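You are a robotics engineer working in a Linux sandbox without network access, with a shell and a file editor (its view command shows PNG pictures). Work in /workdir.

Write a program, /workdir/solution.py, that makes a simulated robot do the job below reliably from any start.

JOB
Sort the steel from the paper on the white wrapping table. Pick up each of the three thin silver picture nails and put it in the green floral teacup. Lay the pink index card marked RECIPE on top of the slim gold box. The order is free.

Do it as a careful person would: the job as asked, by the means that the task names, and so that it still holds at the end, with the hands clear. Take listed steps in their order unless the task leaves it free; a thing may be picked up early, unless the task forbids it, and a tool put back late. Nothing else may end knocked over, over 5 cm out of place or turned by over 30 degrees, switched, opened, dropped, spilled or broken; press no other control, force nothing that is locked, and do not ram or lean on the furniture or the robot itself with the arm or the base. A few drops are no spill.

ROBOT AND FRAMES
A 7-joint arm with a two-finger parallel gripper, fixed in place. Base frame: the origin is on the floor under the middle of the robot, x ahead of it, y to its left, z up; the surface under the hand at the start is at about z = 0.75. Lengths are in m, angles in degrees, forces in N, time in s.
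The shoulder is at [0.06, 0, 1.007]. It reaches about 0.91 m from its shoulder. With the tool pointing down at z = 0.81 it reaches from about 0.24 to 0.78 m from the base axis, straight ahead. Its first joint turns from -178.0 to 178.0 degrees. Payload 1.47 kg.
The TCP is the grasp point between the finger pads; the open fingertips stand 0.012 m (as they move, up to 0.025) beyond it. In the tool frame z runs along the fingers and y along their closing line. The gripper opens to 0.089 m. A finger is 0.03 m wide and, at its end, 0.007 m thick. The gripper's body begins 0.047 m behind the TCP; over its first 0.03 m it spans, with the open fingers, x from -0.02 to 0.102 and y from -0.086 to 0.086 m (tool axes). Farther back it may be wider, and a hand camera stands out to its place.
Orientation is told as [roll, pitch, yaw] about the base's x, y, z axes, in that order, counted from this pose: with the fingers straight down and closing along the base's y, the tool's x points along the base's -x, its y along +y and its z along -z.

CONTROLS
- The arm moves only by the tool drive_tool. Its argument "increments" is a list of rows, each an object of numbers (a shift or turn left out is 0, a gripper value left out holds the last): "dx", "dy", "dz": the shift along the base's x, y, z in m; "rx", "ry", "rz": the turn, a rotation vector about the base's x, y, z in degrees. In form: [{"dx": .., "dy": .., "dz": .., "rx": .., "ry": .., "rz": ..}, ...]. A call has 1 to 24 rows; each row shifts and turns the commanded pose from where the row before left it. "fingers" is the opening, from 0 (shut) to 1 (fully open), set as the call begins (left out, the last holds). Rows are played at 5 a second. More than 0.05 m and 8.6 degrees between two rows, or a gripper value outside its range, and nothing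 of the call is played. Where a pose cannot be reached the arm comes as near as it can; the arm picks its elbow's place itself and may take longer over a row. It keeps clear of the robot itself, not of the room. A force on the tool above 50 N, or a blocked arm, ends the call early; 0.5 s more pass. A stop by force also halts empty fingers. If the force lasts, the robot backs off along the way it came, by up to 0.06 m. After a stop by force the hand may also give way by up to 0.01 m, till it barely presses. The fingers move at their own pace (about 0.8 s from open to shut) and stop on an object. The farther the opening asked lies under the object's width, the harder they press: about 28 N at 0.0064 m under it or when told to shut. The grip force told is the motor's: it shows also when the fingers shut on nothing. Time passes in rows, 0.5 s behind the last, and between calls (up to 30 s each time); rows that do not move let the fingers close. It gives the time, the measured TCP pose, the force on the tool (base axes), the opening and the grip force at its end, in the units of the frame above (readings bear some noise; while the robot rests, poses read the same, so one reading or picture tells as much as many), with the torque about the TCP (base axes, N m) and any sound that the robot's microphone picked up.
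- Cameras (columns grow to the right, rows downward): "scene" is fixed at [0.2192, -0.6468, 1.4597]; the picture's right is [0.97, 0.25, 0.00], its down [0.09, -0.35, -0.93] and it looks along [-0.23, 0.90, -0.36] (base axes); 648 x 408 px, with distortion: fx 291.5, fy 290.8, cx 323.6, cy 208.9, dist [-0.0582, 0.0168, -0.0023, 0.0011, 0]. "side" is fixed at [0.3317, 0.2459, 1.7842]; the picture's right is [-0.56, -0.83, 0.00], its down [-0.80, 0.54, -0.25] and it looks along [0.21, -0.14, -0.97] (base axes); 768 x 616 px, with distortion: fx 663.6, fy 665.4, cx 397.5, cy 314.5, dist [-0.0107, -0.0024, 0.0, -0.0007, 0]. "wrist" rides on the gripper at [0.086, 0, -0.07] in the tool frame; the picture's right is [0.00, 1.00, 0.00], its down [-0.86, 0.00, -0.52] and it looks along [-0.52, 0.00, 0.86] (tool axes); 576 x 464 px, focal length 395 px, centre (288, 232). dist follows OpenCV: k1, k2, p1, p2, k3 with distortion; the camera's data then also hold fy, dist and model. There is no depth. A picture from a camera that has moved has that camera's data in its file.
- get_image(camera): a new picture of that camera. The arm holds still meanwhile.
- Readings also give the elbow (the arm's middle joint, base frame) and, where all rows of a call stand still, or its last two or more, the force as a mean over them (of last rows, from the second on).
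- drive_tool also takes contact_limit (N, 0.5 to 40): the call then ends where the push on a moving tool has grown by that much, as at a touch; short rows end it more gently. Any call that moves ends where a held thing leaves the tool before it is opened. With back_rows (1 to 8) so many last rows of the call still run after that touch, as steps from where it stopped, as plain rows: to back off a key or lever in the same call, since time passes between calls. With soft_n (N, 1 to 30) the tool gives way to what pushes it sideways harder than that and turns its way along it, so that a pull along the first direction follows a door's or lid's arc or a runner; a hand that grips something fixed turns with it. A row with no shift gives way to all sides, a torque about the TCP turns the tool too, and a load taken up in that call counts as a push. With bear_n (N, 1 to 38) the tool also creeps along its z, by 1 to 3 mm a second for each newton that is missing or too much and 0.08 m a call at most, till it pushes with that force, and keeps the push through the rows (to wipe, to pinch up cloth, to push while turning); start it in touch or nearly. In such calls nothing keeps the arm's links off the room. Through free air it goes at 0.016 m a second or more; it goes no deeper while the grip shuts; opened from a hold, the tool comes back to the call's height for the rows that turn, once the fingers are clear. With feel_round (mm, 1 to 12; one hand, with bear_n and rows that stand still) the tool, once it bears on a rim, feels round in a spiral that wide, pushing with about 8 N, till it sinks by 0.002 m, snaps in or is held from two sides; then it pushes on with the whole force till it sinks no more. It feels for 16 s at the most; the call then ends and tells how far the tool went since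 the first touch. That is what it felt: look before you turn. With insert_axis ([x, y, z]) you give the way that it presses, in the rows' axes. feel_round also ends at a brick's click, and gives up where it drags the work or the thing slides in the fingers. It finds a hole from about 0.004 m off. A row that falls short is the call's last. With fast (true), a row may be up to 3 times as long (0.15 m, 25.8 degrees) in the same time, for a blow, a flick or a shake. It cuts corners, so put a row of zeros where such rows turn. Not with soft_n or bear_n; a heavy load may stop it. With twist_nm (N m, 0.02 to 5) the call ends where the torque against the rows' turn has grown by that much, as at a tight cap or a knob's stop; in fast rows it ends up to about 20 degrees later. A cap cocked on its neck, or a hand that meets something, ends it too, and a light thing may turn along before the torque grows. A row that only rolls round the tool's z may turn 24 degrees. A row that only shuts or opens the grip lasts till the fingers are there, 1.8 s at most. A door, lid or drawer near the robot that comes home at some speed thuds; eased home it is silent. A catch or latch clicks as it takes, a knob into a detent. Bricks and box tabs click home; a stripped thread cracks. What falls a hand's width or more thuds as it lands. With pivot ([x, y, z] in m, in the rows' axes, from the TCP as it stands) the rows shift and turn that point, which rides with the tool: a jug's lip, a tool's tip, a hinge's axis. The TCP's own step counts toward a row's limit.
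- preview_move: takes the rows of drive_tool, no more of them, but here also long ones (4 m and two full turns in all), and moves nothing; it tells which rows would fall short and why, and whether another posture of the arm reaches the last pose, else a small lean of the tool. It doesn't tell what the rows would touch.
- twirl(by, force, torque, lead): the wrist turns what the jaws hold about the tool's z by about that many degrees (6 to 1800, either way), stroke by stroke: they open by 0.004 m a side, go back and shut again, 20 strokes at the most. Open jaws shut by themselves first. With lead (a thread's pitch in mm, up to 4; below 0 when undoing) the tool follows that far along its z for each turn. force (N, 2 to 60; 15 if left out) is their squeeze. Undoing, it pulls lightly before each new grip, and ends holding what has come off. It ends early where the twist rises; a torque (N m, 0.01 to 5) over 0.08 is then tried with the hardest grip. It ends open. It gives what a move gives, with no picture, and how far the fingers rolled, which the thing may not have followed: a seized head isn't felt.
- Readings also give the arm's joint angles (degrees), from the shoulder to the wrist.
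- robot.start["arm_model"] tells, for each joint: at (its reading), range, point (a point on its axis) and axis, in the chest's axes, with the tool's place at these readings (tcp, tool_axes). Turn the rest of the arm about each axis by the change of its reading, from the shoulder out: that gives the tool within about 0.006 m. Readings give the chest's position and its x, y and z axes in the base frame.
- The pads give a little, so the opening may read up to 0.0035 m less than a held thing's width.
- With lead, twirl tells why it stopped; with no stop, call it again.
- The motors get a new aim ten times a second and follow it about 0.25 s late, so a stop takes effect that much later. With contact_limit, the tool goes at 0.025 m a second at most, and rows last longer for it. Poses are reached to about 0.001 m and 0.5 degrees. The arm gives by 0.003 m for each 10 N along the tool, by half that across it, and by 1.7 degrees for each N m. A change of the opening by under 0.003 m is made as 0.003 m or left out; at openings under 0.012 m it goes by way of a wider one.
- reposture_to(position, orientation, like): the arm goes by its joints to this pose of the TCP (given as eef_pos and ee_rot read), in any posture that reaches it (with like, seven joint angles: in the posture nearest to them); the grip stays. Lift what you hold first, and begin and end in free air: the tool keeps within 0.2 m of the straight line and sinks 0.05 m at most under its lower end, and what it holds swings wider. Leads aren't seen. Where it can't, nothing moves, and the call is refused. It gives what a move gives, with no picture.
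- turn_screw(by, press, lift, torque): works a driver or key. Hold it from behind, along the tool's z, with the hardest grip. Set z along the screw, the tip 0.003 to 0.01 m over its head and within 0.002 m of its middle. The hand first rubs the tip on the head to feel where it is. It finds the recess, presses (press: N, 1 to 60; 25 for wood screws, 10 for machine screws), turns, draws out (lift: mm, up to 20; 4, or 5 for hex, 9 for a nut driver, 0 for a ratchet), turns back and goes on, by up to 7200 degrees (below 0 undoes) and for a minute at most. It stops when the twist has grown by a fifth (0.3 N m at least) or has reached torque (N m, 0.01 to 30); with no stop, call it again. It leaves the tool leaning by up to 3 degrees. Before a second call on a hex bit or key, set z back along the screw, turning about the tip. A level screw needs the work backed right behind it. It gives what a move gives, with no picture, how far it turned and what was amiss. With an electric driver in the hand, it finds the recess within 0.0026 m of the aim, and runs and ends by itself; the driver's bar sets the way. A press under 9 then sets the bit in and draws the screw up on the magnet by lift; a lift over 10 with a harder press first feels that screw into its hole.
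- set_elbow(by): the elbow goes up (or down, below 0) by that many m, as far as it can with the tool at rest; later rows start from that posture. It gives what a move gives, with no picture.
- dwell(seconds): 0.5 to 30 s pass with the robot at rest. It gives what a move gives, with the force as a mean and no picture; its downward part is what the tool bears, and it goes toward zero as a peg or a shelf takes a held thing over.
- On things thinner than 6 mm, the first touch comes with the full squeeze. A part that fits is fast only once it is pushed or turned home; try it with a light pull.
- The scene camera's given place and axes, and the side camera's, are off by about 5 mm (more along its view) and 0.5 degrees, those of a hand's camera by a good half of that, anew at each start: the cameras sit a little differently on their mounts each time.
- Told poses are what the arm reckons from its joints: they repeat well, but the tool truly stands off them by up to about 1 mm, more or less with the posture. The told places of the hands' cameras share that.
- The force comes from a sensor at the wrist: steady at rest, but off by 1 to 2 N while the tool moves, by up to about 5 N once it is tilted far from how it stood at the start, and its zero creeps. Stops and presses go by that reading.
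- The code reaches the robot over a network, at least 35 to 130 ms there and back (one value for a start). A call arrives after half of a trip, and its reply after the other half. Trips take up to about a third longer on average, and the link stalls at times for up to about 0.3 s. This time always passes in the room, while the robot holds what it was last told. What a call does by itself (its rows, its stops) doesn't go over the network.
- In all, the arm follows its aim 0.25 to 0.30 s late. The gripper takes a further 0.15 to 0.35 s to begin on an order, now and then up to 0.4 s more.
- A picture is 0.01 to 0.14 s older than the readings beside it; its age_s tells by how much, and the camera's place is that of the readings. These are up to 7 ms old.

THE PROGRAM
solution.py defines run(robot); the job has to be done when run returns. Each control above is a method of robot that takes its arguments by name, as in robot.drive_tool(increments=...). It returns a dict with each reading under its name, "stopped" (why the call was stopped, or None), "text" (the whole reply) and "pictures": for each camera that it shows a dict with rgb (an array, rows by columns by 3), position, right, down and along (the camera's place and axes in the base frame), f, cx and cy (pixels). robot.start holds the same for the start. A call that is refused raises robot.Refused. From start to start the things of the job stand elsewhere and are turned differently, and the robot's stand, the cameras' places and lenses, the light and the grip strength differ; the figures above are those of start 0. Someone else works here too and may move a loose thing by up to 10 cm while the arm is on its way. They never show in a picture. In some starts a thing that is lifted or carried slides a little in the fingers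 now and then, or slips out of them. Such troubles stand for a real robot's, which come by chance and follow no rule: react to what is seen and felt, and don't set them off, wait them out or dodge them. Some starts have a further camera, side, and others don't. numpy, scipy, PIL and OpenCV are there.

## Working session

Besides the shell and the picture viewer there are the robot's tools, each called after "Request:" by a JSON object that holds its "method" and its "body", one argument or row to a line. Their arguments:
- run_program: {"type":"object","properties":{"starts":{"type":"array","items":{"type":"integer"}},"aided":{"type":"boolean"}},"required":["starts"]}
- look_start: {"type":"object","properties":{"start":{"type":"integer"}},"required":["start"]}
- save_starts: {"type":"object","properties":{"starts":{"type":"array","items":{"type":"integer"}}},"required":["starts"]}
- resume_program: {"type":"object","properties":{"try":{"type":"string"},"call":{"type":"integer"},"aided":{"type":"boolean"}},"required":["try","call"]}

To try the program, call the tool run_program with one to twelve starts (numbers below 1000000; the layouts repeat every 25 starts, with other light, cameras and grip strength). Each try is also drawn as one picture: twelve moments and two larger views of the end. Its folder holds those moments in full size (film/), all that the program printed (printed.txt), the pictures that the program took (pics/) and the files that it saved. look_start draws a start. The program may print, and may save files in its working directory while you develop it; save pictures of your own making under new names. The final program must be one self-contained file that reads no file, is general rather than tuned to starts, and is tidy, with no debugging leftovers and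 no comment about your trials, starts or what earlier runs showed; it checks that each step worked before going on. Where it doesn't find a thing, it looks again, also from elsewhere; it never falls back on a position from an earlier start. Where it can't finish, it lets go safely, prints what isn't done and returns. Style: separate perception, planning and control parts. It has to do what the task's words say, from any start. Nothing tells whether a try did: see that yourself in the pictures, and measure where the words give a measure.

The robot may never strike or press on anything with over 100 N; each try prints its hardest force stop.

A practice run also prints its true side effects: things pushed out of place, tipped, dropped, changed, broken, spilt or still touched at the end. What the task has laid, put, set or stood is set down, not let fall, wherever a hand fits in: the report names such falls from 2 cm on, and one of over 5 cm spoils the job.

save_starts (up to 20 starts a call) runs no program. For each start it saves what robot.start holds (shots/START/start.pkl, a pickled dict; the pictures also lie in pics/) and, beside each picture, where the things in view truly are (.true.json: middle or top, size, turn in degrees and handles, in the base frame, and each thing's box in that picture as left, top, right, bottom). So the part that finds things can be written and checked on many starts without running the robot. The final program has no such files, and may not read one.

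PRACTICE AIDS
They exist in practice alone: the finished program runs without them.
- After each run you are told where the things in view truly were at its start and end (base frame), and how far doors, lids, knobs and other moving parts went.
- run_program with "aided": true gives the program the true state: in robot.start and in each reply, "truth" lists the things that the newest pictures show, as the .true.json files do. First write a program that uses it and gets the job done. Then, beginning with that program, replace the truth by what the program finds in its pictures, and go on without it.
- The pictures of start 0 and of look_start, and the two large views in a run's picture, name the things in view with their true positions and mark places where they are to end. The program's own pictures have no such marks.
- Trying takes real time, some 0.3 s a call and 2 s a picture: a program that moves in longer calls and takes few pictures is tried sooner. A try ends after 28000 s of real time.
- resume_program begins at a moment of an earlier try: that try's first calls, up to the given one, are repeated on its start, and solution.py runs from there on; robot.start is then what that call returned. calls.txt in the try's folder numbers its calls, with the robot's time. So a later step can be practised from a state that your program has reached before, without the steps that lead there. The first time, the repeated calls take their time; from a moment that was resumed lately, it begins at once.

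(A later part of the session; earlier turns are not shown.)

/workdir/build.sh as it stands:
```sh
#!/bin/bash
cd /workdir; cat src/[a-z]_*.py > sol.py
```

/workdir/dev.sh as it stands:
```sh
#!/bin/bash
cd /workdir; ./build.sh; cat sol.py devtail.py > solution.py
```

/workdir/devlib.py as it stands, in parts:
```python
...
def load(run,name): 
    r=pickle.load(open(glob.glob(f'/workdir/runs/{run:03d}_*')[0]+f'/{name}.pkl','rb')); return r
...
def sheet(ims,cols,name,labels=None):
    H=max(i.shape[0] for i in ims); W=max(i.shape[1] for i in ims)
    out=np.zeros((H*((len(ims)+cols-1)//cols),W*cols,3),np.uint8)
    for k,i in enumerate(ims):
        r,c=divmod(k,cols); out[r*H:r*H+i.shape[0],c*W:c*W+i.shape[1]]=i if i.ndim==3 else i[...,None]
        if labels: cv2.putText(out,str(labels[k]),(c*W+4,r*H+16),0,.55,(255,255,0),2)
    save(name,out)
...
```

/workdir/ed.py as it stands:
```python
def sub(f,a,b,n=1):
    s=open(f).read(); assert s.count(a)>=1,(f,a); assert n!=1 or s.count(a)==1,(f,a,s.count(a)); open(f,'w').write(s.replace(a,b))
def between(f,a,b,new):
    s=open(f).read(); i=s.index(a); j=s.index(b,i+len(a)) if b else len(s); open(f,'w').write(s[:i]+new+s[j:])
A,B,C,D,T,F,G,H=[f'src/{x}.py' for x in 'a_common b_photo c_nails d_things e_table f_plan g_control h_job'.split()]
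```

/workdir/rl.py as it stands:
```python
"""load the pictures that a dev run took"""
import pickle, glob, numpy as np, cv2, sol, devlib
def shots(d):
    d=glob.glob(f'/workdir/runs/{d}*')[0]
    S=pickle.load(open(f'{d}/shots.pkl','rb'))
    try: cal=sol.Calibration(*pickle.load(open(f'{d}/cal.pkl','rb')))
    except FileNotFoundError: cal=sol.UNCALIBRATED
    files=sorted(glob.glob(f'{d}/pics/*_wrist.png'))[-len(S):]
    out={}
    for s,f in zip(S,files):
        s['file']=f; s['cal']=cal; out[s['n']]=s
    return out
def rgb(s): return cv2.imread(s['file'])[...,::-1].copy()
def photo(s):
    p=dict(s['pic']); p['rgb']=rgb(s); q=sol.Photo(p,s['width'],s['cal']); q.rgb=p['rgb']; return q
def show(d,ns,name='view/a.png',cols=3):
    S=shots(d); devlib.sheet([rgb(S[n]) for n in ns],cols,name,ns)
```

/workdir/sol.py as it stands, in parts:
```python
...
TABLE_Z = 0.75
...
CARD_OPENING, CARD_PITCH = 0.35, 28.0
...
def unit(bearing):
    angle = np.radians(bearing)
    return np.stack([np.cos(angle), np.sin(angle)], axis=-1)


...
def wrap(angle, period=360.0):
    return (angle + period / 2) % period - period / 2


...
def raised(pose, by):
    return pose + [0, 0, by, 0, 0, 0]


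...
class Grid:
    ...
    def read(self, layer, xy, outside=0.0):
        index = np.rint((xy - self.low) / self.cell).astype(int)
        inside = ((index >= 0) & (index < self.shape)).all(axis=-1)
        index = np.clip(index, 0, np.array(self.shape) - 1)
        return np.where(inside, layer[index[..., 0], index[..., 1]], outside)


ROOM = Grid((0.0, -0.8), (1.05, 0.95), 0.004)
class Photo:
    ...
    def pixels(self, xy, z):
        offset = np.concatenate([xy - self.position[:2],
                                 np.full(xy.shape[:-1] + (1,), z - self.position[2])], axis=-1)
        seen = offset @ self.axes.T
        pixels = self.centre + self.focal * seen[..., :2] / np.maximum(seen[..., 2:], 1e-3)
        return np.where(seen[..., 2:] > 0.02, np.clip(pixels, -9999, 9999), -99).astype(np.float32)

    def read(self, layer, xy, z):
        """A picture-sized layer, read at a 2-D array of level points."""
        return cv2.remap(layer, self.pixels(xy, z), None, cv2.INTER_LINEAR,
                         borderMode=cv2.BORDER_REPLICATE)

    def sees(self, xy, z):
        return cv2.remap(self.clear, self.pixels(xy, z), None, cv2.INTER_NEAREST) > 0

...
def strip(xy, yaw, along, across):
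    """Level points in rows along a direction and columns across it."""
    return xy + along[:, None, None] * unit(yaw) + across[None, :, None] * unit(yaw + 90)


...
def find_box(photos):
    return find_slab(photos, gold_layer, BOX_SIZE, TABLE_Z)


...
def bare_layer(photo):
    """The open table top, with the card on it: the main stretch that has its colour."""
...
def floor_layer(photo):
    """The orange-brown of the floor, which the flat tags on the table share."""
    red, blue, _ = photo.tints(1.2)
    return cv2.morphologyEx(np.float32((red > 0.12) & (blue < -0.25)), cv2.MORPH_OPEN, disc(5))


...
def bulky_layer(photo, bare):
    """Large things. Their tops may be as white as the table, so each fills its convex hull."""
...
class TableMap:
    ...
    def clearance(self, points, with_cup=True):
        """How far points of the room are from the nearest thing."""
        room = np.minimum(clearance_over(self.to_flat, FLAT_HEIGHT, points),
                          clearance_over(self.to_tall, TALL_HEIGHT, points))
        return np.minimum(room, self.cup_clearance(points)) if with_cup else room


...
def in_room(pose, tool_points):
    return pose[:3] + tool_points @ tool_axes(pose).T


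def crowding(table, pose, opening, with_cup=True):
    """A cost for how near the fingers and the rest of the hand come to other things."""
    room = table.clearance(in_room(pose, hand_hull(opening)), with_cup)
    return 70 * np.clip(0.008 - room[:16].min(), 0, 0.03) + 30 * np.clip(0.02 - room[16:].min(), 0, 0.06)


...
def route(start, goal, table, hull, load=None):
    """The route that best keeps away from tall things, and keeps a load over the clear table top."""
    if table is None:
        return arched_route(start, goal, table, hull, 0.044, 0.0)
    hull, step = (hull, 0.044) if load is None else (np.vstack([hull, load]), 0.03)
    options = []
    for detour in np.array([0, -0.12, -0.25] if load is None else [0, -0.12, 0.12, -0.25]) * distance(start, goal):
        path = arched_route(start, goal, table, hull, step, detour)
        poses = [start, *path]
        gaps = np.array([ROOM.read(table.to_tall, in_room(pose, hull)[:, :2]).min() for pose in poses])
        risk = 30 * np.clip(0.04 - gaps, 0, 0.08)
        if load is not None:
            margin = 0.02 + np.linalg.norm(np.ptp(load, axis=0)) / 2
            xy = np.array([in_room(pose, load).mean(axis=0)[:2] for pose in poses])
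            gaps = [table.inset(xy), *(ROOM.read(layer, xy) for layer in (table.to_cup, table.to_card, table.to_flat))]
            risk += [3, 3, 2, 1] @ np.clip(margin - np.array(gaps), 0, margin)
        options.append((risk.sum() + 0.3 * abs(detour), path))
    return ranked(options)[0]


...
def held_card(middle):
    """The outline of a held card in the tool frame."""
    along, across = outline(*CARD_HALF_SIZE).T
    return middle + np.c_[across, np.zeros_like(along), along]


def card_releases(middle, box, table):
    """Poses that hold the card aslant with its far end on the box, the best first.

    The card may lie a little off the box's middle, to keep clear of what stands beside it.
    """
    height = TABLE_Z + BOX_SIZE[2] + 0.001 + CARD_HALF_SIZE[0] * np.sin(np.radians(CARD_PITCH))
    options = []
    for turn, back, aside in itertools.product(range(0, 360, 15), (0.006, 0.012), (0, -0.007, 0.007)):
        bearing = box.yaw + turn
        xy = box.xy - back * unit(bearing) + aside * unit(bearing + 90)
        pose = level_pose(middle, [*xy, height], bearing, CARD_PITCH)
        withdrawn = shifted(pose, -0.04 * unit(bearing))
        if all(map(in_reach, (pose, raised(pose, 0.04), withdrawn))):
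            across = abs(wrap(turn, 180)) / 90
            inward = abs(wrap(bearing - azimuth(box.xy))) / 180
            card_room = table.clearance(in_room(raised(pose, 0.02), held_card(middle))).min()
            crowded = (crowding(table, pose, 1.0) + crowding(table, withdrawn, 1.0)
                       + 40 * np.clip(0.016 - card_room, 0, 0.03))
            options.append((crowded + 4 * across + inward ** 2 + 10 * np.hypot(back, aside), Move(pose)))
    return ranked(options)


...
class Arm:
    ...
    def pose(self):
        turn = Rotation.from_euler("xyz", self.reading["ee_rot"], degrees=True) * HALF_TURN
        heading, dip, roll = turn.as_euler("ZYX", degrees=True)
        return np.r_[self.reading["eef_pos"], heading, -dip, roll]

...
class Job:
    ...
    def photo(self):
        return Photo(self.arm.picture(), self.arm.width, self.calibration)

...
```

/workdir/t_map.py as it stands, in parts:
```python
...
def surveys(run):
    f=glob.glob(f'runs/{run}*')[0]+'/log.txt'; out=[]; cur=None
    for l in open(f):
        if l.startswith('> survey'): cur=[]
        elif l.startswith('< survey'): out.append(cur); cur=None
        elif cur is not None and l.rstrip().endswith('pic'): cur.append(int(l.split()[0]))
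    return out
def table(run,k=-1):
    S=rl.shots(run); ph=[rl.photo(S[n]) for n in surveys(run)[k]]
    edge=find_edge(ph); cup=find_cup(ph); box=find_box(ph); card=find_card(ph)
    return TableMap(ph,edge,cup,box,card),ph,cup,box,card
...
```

View /workdir/view/a.png

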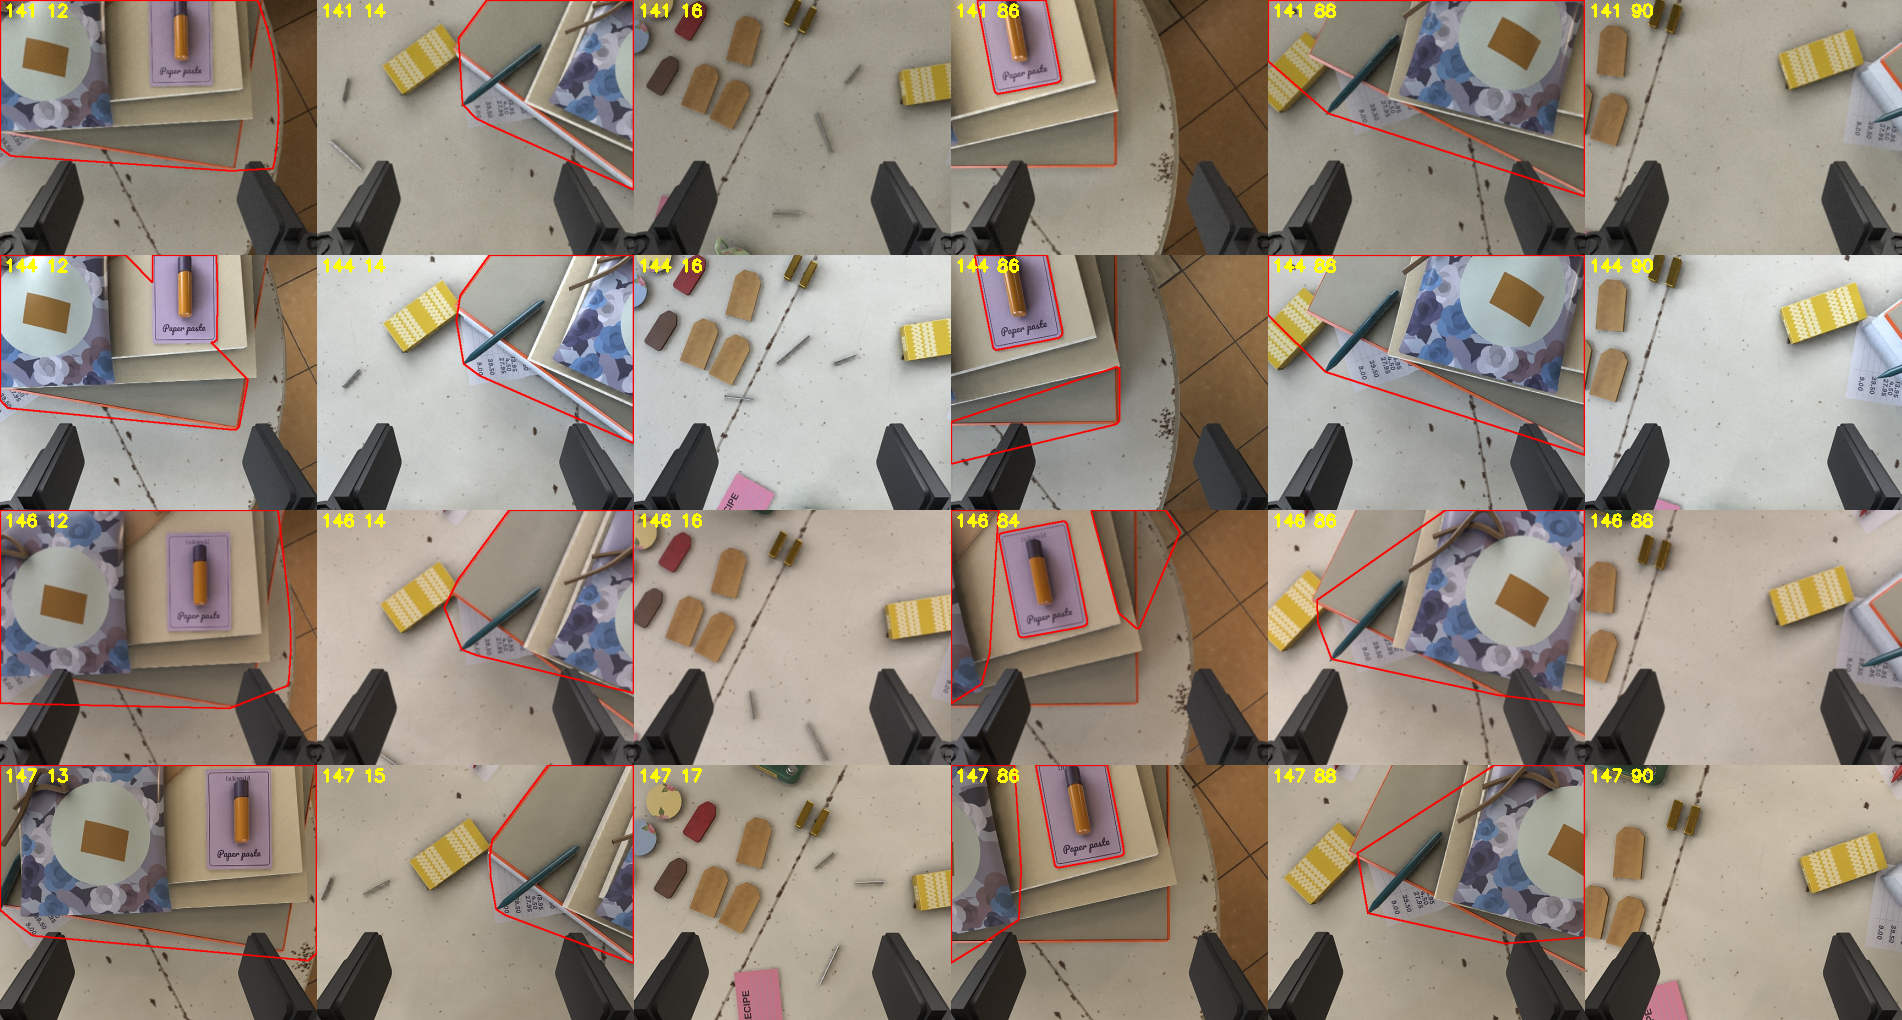

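```bash
cd /workdir && python3 - <<'E'
from ed import *
sub(F,"""            card_room = table.clearance(in_room(raised(pose, 0.02), held_card(middle))).min()
            crowded = (crowding(table, pose, 1.0) + crowding(table, withdrawn, 1.0)
                       + 40 * np.clip(0.016 - card_room, 0, 0.03))
""","""            card_room = ROOM.read(to_high_things, in_room(pose, held_card(middle))[:, :2])
            crowded = (crowding(table, pose, 1.0) + crowding(table, withdrawn, 1.0)
                       + 45 * np.clip(0.06 - card_room, 0, 0.09).mean())
""")
sub(F,"""np.sin(np.radians(CARD_PITCH))
    options = []
""","""np.sin(np.radians(CARD_PITCH))
    to_high_things = np.minimum(table.to_tall, table.to_cup)
    options = []
""")
sub(F,"options.append((risk.sum() + 0.3 * abs(detour), path))","options.append((risk.sum() + 0.3 * abs(detour) + 20 * max(pose[2] for pose in poses), path))")
E
./build.sh && time python3 t_map3.py 015_start1{25,27,28,29,30,33,35,36} 016_start1{37..48}
```

```text
129 36 [0.012 0.007] 33 zmax 0.891 t 0.1
125 37 [0.012 0.007] 32 zmax 0.891 t 0.1
130 36 [0.006 0.007] 32 zmax 0.891 t 0.1
127 37 [0.012 0.007] 30 zmax 0.891 t 0.1
133 35 [0.006 0.007] 34 zmax 0.891 t 0.1
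128 36 [0.012 0.007] 29 zmax 0.891 t 0.1
135 37 [0.012 0.007] 30 zmax 0.891 t 0.1
138 37 [0.012 0.007] 32 zmax 0.891 t 0.1
136 35 [0.006 0.007] 31 zmax 0.891 t 0.1
139 35 [0.006 0.007] 34 zmax 0.891 t 0.1
137 35 [0.006 0.007] 34 zmax 0.891 t 0.2
140 37 [0.012 0.007] 30 zmax 0.891 t 0.1
141 36 [0.012 0.007] 36 zmax 0.979 t 0.1
144 35 [0.012 0.   ] 37 zmax 0.989 t 0.1
142 38 [0.012 0.007] 32 zmax 0.891 t 0.2
145 36 [0.012 0.007] 29 zmax 0.891 t 0.1
143 35 [0.012 0.007] 45 zmax 0.891 t 0.3
146 35 [ 0.012 -0.007] 35 zmax 0.979 t 0.1
147 36 [0.006 0.007] 38 zmax 0.991 t 0.1
148 36 [0.006 0.007] 32 zmax 0.891 t 0.1
real	1m37.339s
user	2m57.501s
sys	0m1.307s
```

```bash
cd /workdir && cat > t_hull3.py <<'E'
import sys,cv2,numpy as np,devlib
from t_map import *
ims=[];names=[]
for run in sys.argv[1:]:
    S=rl.shots(run)
    for k in (0,1):
      P=[rl.photo(S[n]) for n in surveys(run)[k]]
      box=find_box(P)
      yaw=wrap(box.yaw+55,180)-55
      pts=box.xy+np.array([[a*unit(yaw)+0.055*unit(yaw+90) for a in (0.02,0.05,0.08)]])
      for n,ph in zip(surveys(run)[k],P):
        b=bare_layer(ph); h=bulky_layer(ph,b)
        notplain=np.float32((b<.5)&(floor_layer(ph)<.5))
        if not (ph.sees(pts,TABLE_Z)&((ph.read(h,pts,TABLE_Z)>.5)|(ph.read(notplain,pts,TABLE_Z)>.5))).any(): continue
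        im=ph.rgb.copy(); im2=im.copy(); im2[b<.5]=(im2[b<.5]*.5+[0,0,127]).astype(np.uint8)
        cs,_=cv2.findContours(np.uint8(h>0.5),cv2.RETR_LIST,cv2.CHAIN_APPROX_NONE)
        cv2.drawContours(im2,cs,-1,(255,0,0),2)
        for p in ph.pixels(pts,TABLE_Z)[0]: cv2.circle(im2,tuple(map(int,p)),3,(0,255,0),-1)
        ims+=[im,im2]; names+=[f'{run[-3:]} {n}']*2
devlib.sheet([cv2.resize(i,None,fx=.75,fy=.75,interpolation=cv2.INTER_AREA) for i in ims],4,'view/a.png',names)
E
python3 t_hull3.py 016_start141 016_start144 016_start146 016_start147
```

```text
(no output)
```

View /workdir/view/a.png

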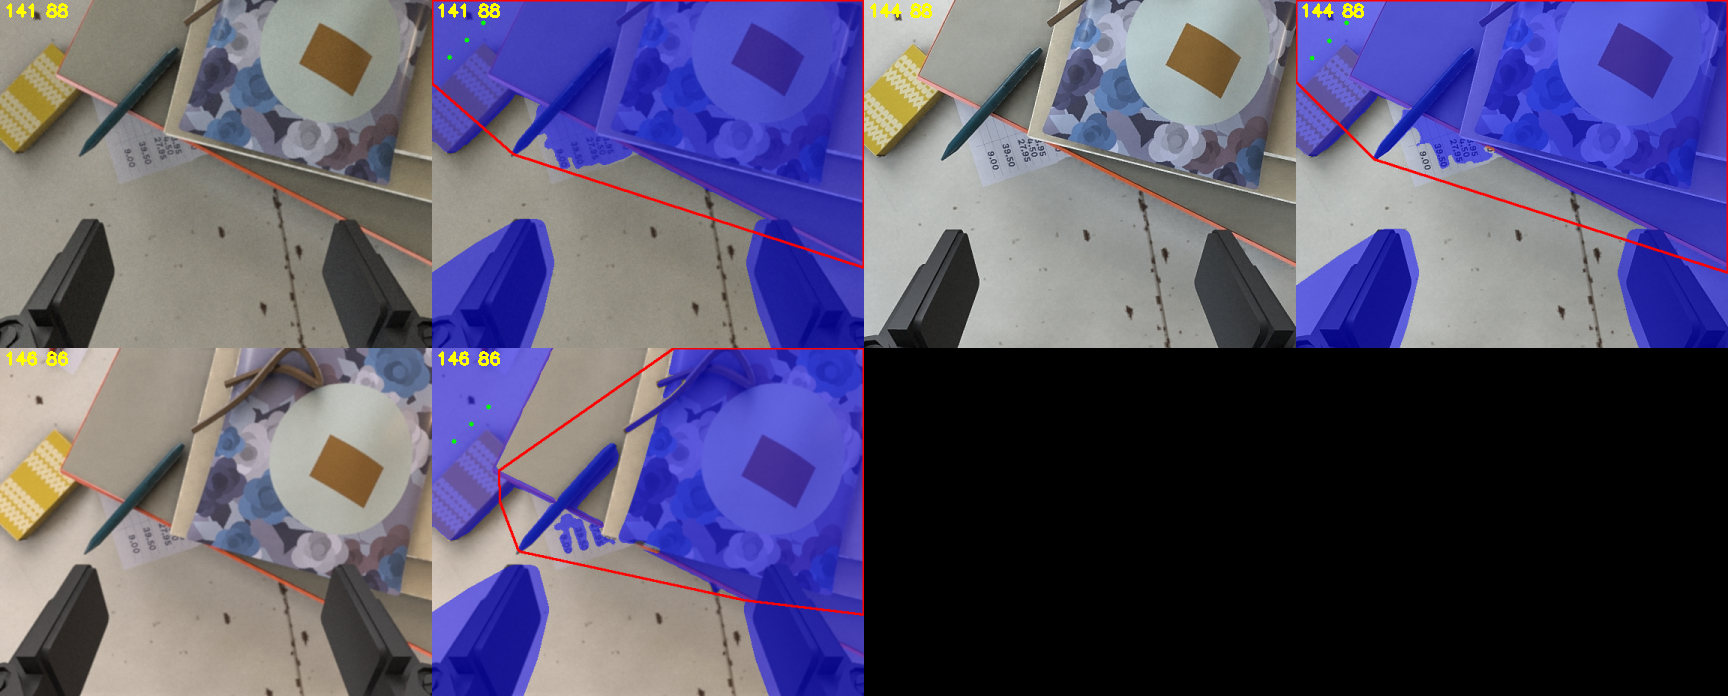

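```bash
cd /workdir && python3 - <<'E'
from ed import *
sub(F,"""            card_room = ROOM.read(to_high_things, in_room(pose, held_card(middle))[:, :2])
            crowded = (crowding(table, pose, 1.0) + crowding(table, withdrawn, 1.0)
                       + 45 * np.clip(0.06 - card_room, 0, 0.09).mean())
""","""            crowded = (crowding(table, pose, 1.0) + crowding(table, withdrawn, 1.0)
                       + 8 * ROOM.read(bulk, in_room(pose, held_card(middle))[:, :2]).mean())
""")
sub(F,"    to_high_things = np.minimum(table.to_tall, table.to_cup)\n","    bulk = ndimage.gaussian_filter(np.float32(table.tall | (table.to_cup < 0)), 0.07 / ROOM.cell)\n")
E
./build.sh && time python3 t_map3.py 015_start1{25,27,28,29,30,33,35,36} 016_start1{37..48}
```

```text
125 37 [0.012 0.007] 32 zmax 0.891 t 0.1
129 36 [0.012 0.007] 33 zmax 0.891 t 0.1
130 36 [0.006 0.007] 32 zmax 0.891 t 0.1
127 37 [0.012 0.007] 30 zmax 0.891 t 0.1
133 35 [0.012 0.007] 33 zmax 0.891 t 0.1
128 36 [0.012 0.007] 29 zmax 0.891 t 0.1
135 37 [0.012 0.007] 30 zmax 0.891 t 0.1
138 37 [0.012 0.007] 32 zmax 0.891 t 0.1
136 35 [0.006 0.007] 31 zmax 0.891 t 0.1
139 35 [0.012 0.007] 33 zmax 0.891 t 0.1
137 35 [0.012 0.007] 33 zmax 0.891 t 0.1
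140 37 [0.012 0.007] 30 zmax 0.891 t 0.1
141 36 [0.012 0.007] 36 zmax 0.979 t 0.1
144 35 [0.012 0.007] 36 zmax 0.979 t 0.1
142 38 [0.012 0.007] 32 zmax 0.891 t 0.1
145 36 [0.012 0.007] 29 zmax 0.891 t 0.1
143 35 [0.012 0.007] 45 zmax 0.891 t 0.2
146 35 [0.012 0.007] 36 zmax 0.979 t 0.1
147 36 [0.012 0.007] 38 zmax 0.991 t 0.1
148 36 [0.012 0.007] 32 zmax 0.891 t 0.1
real	1m34.871s
user	2m57.849s
sys	0m1.114s
```

```bash
cd /workdir && ls runs | tail -30; ls runs/016_start137; cat devtail.py; cat lg.sh; tail -30 runs/016_start137/printed.txt
```

```text
011_start48
012_start100
012_start109
013_start109
014_start100
015_start125
015_start126
015_start127
015_start128
015_start129
015_start130
015_start131
015_start132
015_start133
015_start134
015_start135
015_start136
016_start137
016_start138
016_start139
016_start140
016_start141
016_start142
016_start143
016_start144
016_start145
016_start146
016_start147
016_start148
017_start143
cal.pkl
calls.txt
film
film.png
log.txt
pics
printed.txt
shots.pkl
solution.py


# ---- dev logging ----
import pickle as _pk, time as _time
_LOG = open("log.txt", "w"); _SHOTS = []
def _log(*a): print(*a, file=_LOG, flush=True)
def _r(x, n=3): return np.round(np.array(x, float), n).tolist()
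def _item(i): return None if i is None else (_r(i.xy), None if i.yaw is None else round(float(i.yaw), 1), round(float(i.length), 3), round(float(i.score), 3))
class _Spy:
    def __init__(s, r): s.r = r; s.start = r.start; s.Refused = r.Refused; s.n = 0; s.last = r.start
    def __getattr__(s, name):
        def call(**k):
            s.n += 1
            try: r = getattr(s.r, name)(**k)
            except s.r.Refused as e: _log(s.n, name, "REFUSED", e); raise
            if name == "get_image":
                p = dict(r["pictures"]["wrist"]); p.pop("rgb"); _SHOTS.append(dict(n=s.n, width=s.last["gripper_width"], pos=s.last["eef_pos"], rot=s.last["ee_rot"], truth=r.get("truth"), pic=p))
                _pk.dump(_SHOTS, open("shots.pkl", "wb")); _log(s.n, "   pic")
                if "truth" in r and s.last["eef_pos"][2] < 1.0 - .02:
                    _log("       T", [(t["name"][-4:], t["centre"], t.get("yaw"), t.get("tilt")) for t in r["truth"] if "centre" in t and t["name"][-3:] != "pen"])
            elif name == "preview_move":
                if "fall short" in r["text"]: _log(s.n, "   preview", r["text"][:160])
            else:
                s.last = r; o = {a: b for a, b in k.items() if a in ("fingers", "contact_limit")}
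                _log(s.n, "   t%.0f" % r["time"], len(k.get("increments", [])) or name, o or "", r["eef_pos"], _r(r["ee_rot"], 0), "F", r["force"], "w", r["gripper_width"], "q", np.round(r["joint angles"]).astype(int).tolist(), (r["stopped"] or "")[:110], r.get("sound") or r.get("sounds") or "")
            return r
        return call
def _wrap(cls, name, after=None):
    f = getattr(cls, name)
    def g(self, *a, **k):
        _log(">", name, [_item(x) if isinstance(x, Item) else (_r(x) if isinstance(x, Stroke) else x) for x in a if isinstance(x, (Item, str, Stroke))])
        try: r = f(self, *a, **k)
        except Exception as e: _log("<", name, "RAISED", repr(e)); raise
        if after: _log("<", name, after(self, r))
        return r
    setattr(cls, name, g)
_wrap(Job, "survey", lambda j, r: dict(cup=_item(j.cup), box=_item(j.box), card=_item(j.card), edge=_item(j.edge), nails=[_item(n) for n in j.loose_nails], cal=_r(j.calibration.shift, 4)))
_wrap(Job, "look_for", lambda j, r: (_item(j.cup), _item(j.card)))
_wrap(Job, "look_for_nail", lambda j, r: _item(r))
_wrap(Job, "pick_nail", lambda j, r: (_r(r.pose), r.opening, _r(r.middle)))
_wrap(Job, "take_card", lambda j, r: (_r(r.pose), _r(r.middle)))
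_wrap(Job, "box_in_place", lambda j, r: (r, _item(j.box)))
_wrap(Job, "lower_onto_box", lambda j, r: _item(j.box))
for _n in ("lower_into_cup", "push", "drag", "check_card", "recover", "dock_card"): _wrap(Job, _n)
def run(robot):
    job = Job(_Spy(robot)); job.do(); job.report(); _pk.dump(tuple(job.calibration), open("cal.pkl", "wb"))
#!/bin/bash
# lg.sh RUN [from-pattern]: short log
f=$(ls -d /workdir/runs/$1*|head -1)/log.txt
if [ "$2" = steps ]; then grep -E "^[<>]|REFUSED|preview" $f | cut -c1-${3:-170}; else grep -v "pic$" $f | sed -E 's/stopped in row ([0-9]+): the force on the tool changed.*/touch \1/; s/-0\.0,/0,/g; s/\.0,/,/g; s/\.0\]/]/g' | cut -c1-${2:-190}; fi
Done: the nails are in the cup and the card lies on the gold box.
```

```bash
cd /workdir && cat > t_end.py <<'E'
import sys,glob,pickle,numpy as np,re
from sol import *
for d in sorted(glob.glob('runs/01[56]_*')):
    S=pickle.load(open(d+'/shots.pkl','rb'))
    tr={t['name']:t for t in S[-1]['truth']}
    card=[t for k,t in tr.items() if 'card' in k and 'gift' not in k]; box=[t for k,t in tr.items() if 'gold' in k]
    if not card or not box: print(d,list(tr)); continue
    c,b=card[0],box[0]; yaw=wrap(b['yaw']+55,180)-55 if abs(wrap(b['yaw']+55,180))<45 else wrap(b['yaw']+90+55,180)-55
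    off=np.array(c['centre'][:2])-b['centre'][:2]
    L=open(d+'/log.txt').read().split('> lower_onto_box')[-1].split('> check_card')[0].strip().split('\n')
    mid=re.findall(r'< take_card .*\[([^\]]*)\]\)',open(d+'/log.txt').read())[-1]; mz=float(mid.split(',')[2])
    l=[x for x in L if 'contact_limit' in x][-1]
    pos=np.array(eval(re.search(r'\} (\[[^\]]*\])',l).group(1)))
    held=pos[:2]+mz*np.cos(np.radians(28))*unit(yaw)-b['centre'][:2]
    print(d[-3:],'end along/aside',np.round([off@unit(yaw),off@unit(yaw+90)],4),'dyaw',round(wrap(c['yaw']-b['yaw'],90),1),'held',np.round([held@unit(yaw),held@unit(yaw+90)],4),'z',pos[2],'stopped' in l)
E
python3 t_end.py; ./lg.sh 016_start137 | tail -16
```

```text
125 end along/aside [-0.0147  0.007 ] dyaw 1.0 held [-0.0039  0.0048] z 0.8284 False
126 end along/aside [-0.0149  0.0084] dyaw 1.0 held [-0.0053  0.0055] z 0.8266 False
127 end along/aside [-0.0121  0.0088] dyaw 0.0 held [-0.0045  0.0085] z 0.8241 False
128 end along/aside [-0.0185  0.0085] dyaw 0.0 held [-0.0103  0.009 ] z 0.8275 False
129 end along/aside [-0.0217  0.0059] dyaw 1.0 held [-0.0094  0.0062] z 0.827 False
130 end along/aside [-0.0149  0.0084] dyaw 1.0 held [-0.0076  0.0077] z 0.8262 False
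131 end along/aside [-0.0223  0.0051] dyaw -2.0 held [-0.0094  0.0041] z 0.8257 False
132 end along/aside [-0.0215  0.0095] dyaw 0.0 held [-0.0098  0.0092] z 0.8273 False
133 end along/aside [-0.0083 -0.0063] dyaw -1.0 held [ 0.0023 -0.0057] z 0.8287 False
134 end along/aside [-0.0229  0.0093] dyaw 2.0 held [-0.0119  0.0084] z 0.8279 False
135 end along/aside [-0.0115  0.0096] dyaw 2.0 held [-0.0014  0.0096] z 0.8285 False
136 end along/aside [-0.0097 -0.0065] dyaw 0.0 held [ 0.0018 -0.0059] z 0.8295 False
137 end along/aside [-0.0149  0.0084] dyaw -1.0 held [-0.0061  0.0087] z 0.8261 False
138 end along/aside [-0.0225  0.0065] dyaw 1.0 held [-0.0099  0.0037] z 0.8285 False
139 end along/aside [-0.0133  0.0072] dyaw -1.0 held [-0.0047  0.0071] z 0.8276 False
140 end along/aside [-0.0215  0.0095] dyaw 1.0 held [-0.0105  0.0092] z 0.8283 False
141 end along/aside [-0.0244  0.0004] dyaw -1.0 held [-0.0125 -0.0002] z 0.829 False
142 end along/aside [-0.0207  0.0089] dyaw 1.0 held [-0.0123  0.005 ] z 0.8269 False
143 end along/aside [-0.0582  0.0452] dyaw 19.0 held [-0.0058  0.002 ] z 0.8284 False
144 end along/aside [-0.023   0.0007] dyaw -1.0 held [-0.0102  0.0005] z 0.8267 False
145 end along/aside [-0.0227  0.0079] dyaw 1.0 held [-0.0112  0.0079] z 0.8246 False
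146 end along/aside [-0.0174  0.0015] dyaw 0.0 held [-0.0056  0.0015] z 0.8283 False
147 end along/aside [-0.0167  0.0059] dyaw 0.0 held [-0.0038  0.0047] z 0.8289 False
148 end along/aside [-0.0177  0.0079] dyaw -1.0 held [-0.0068  0.0074] z 0.8267 False
121    t203 10  [0.7158, 0.0469, 0.8654] [62, 0, -145] F [-0.6, 0.3, -0.2] w 0.0023 q [29, 39, -13, 96, -72, 54, 35]  
> box_in_place []
       T [('nail', [0.328, 0.024, 0.765], -175, 11), ('acup', [0.325, 0.014, 0.778], -117, 0), ('nail', [0.328, 0.026, 0.76], 1, 26), ('nail', [0.323, 0.018, 0.781], -117, 90), ('card', [0.7
< box_in_place (True, ([0.744, -0.007], -55, 0.125, 0.844))
123    t206 8 {'contact_limit': 2.0} [0.7163, 0.0473, 0.8261] [62, 0, -145] F [-0.5, 0.1, 0.2] w 0.0023 q [29, 44, -13, 95, -74, 53, 40]  
124    t208 1 {'fingers': 0.3} [0.7163, 0.0473, 0.8261] [62, 0, -145] F [-0.5, 0.3, 0.2] w 0.027 q [29, 44, -13, 95, -74, 53, 40]  
125    t209 1 {'fingers': 0.6} [0.7163, 0.0473, 0.8261] [62, 0, -145] F [-0.6, 0.3, 0.4] w 0.0528 q [29, 44, -13, 95, -74, 53, 40]  
126    t210 1 {'fingers': 1.0} [0.7163, 0.0473, 0.8261] [62, 0, -145] F [-0.5, 0.3, 0.4] w 0.0889 q [29, 44, -13, 95, -74, 53, 40]  
127    t212 5  [0.6926, 0.0801, 0.8265] [62, 0, -145] F [-0.3, 0.1, 0.1] w 0.0889 q [33, 42, -12, 98, -73, 56, 42]  
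< lower_onto_box ([0.744, -0.007], -55, 0.125, 0.844)
> check_card []
> look_for ['card']
128    t216 13  [0.6886, -0.0067, 0.9556] [0, 30, 180] F [0.3, 0.5, 0] w 0.0889 q [-7, 14, 7, 114, -4, 22, 2]  
       T [('nail', [0.328, 0.024, 0.765], -175, 11), ('acup', [0.325, 0.014, 0.778], -117, 0), ('nail', [0.328, 0.026, 0.76], 1, 26), ('nail', [0.323, 0.018, 0.781], -117, 90), ('card', [0.7
< look_for (([0.33, 0.026], 245, 0.078, 0.059), ([0.743, 0.013], -54.4, 0.127, 0.898))
> recover []
```

```bash
cd /workdir && python3 - <<'E'
from ed import *
sub(F,"(0.006, 0.012), (0, -0.007, 0.007)","(0.005, 0.013), (0, -0.007, 0.007)")
sub(F,"10 * np.hypot(back, aside)","30 * back + 3 * abs(aside)")
E
./build.sh && time python3 t_map3.py 015_start1{27,33} 016_start1{41,43,44,46} && ./dev.sh
```

```text
133 35 [0.005 0.007] 34 zmax 0.891 t 0.1
127 37 [0.005 0.007] 30 zmax 0.891 t 0.1
143 35 [0.005 0.007] 46 zmax 0.891 t 0.2
141 36 [0.005 0.007] 36 zmax 0.979 t 0.1
146 35 [0.005 0.007] 37 zmax 0.989 t 0.1
144 35 [0.005 0.007] 36 zmax 0.979 t 0.1
real	0m31.124s
user	0m58.885s
sys	0m0.727s
```

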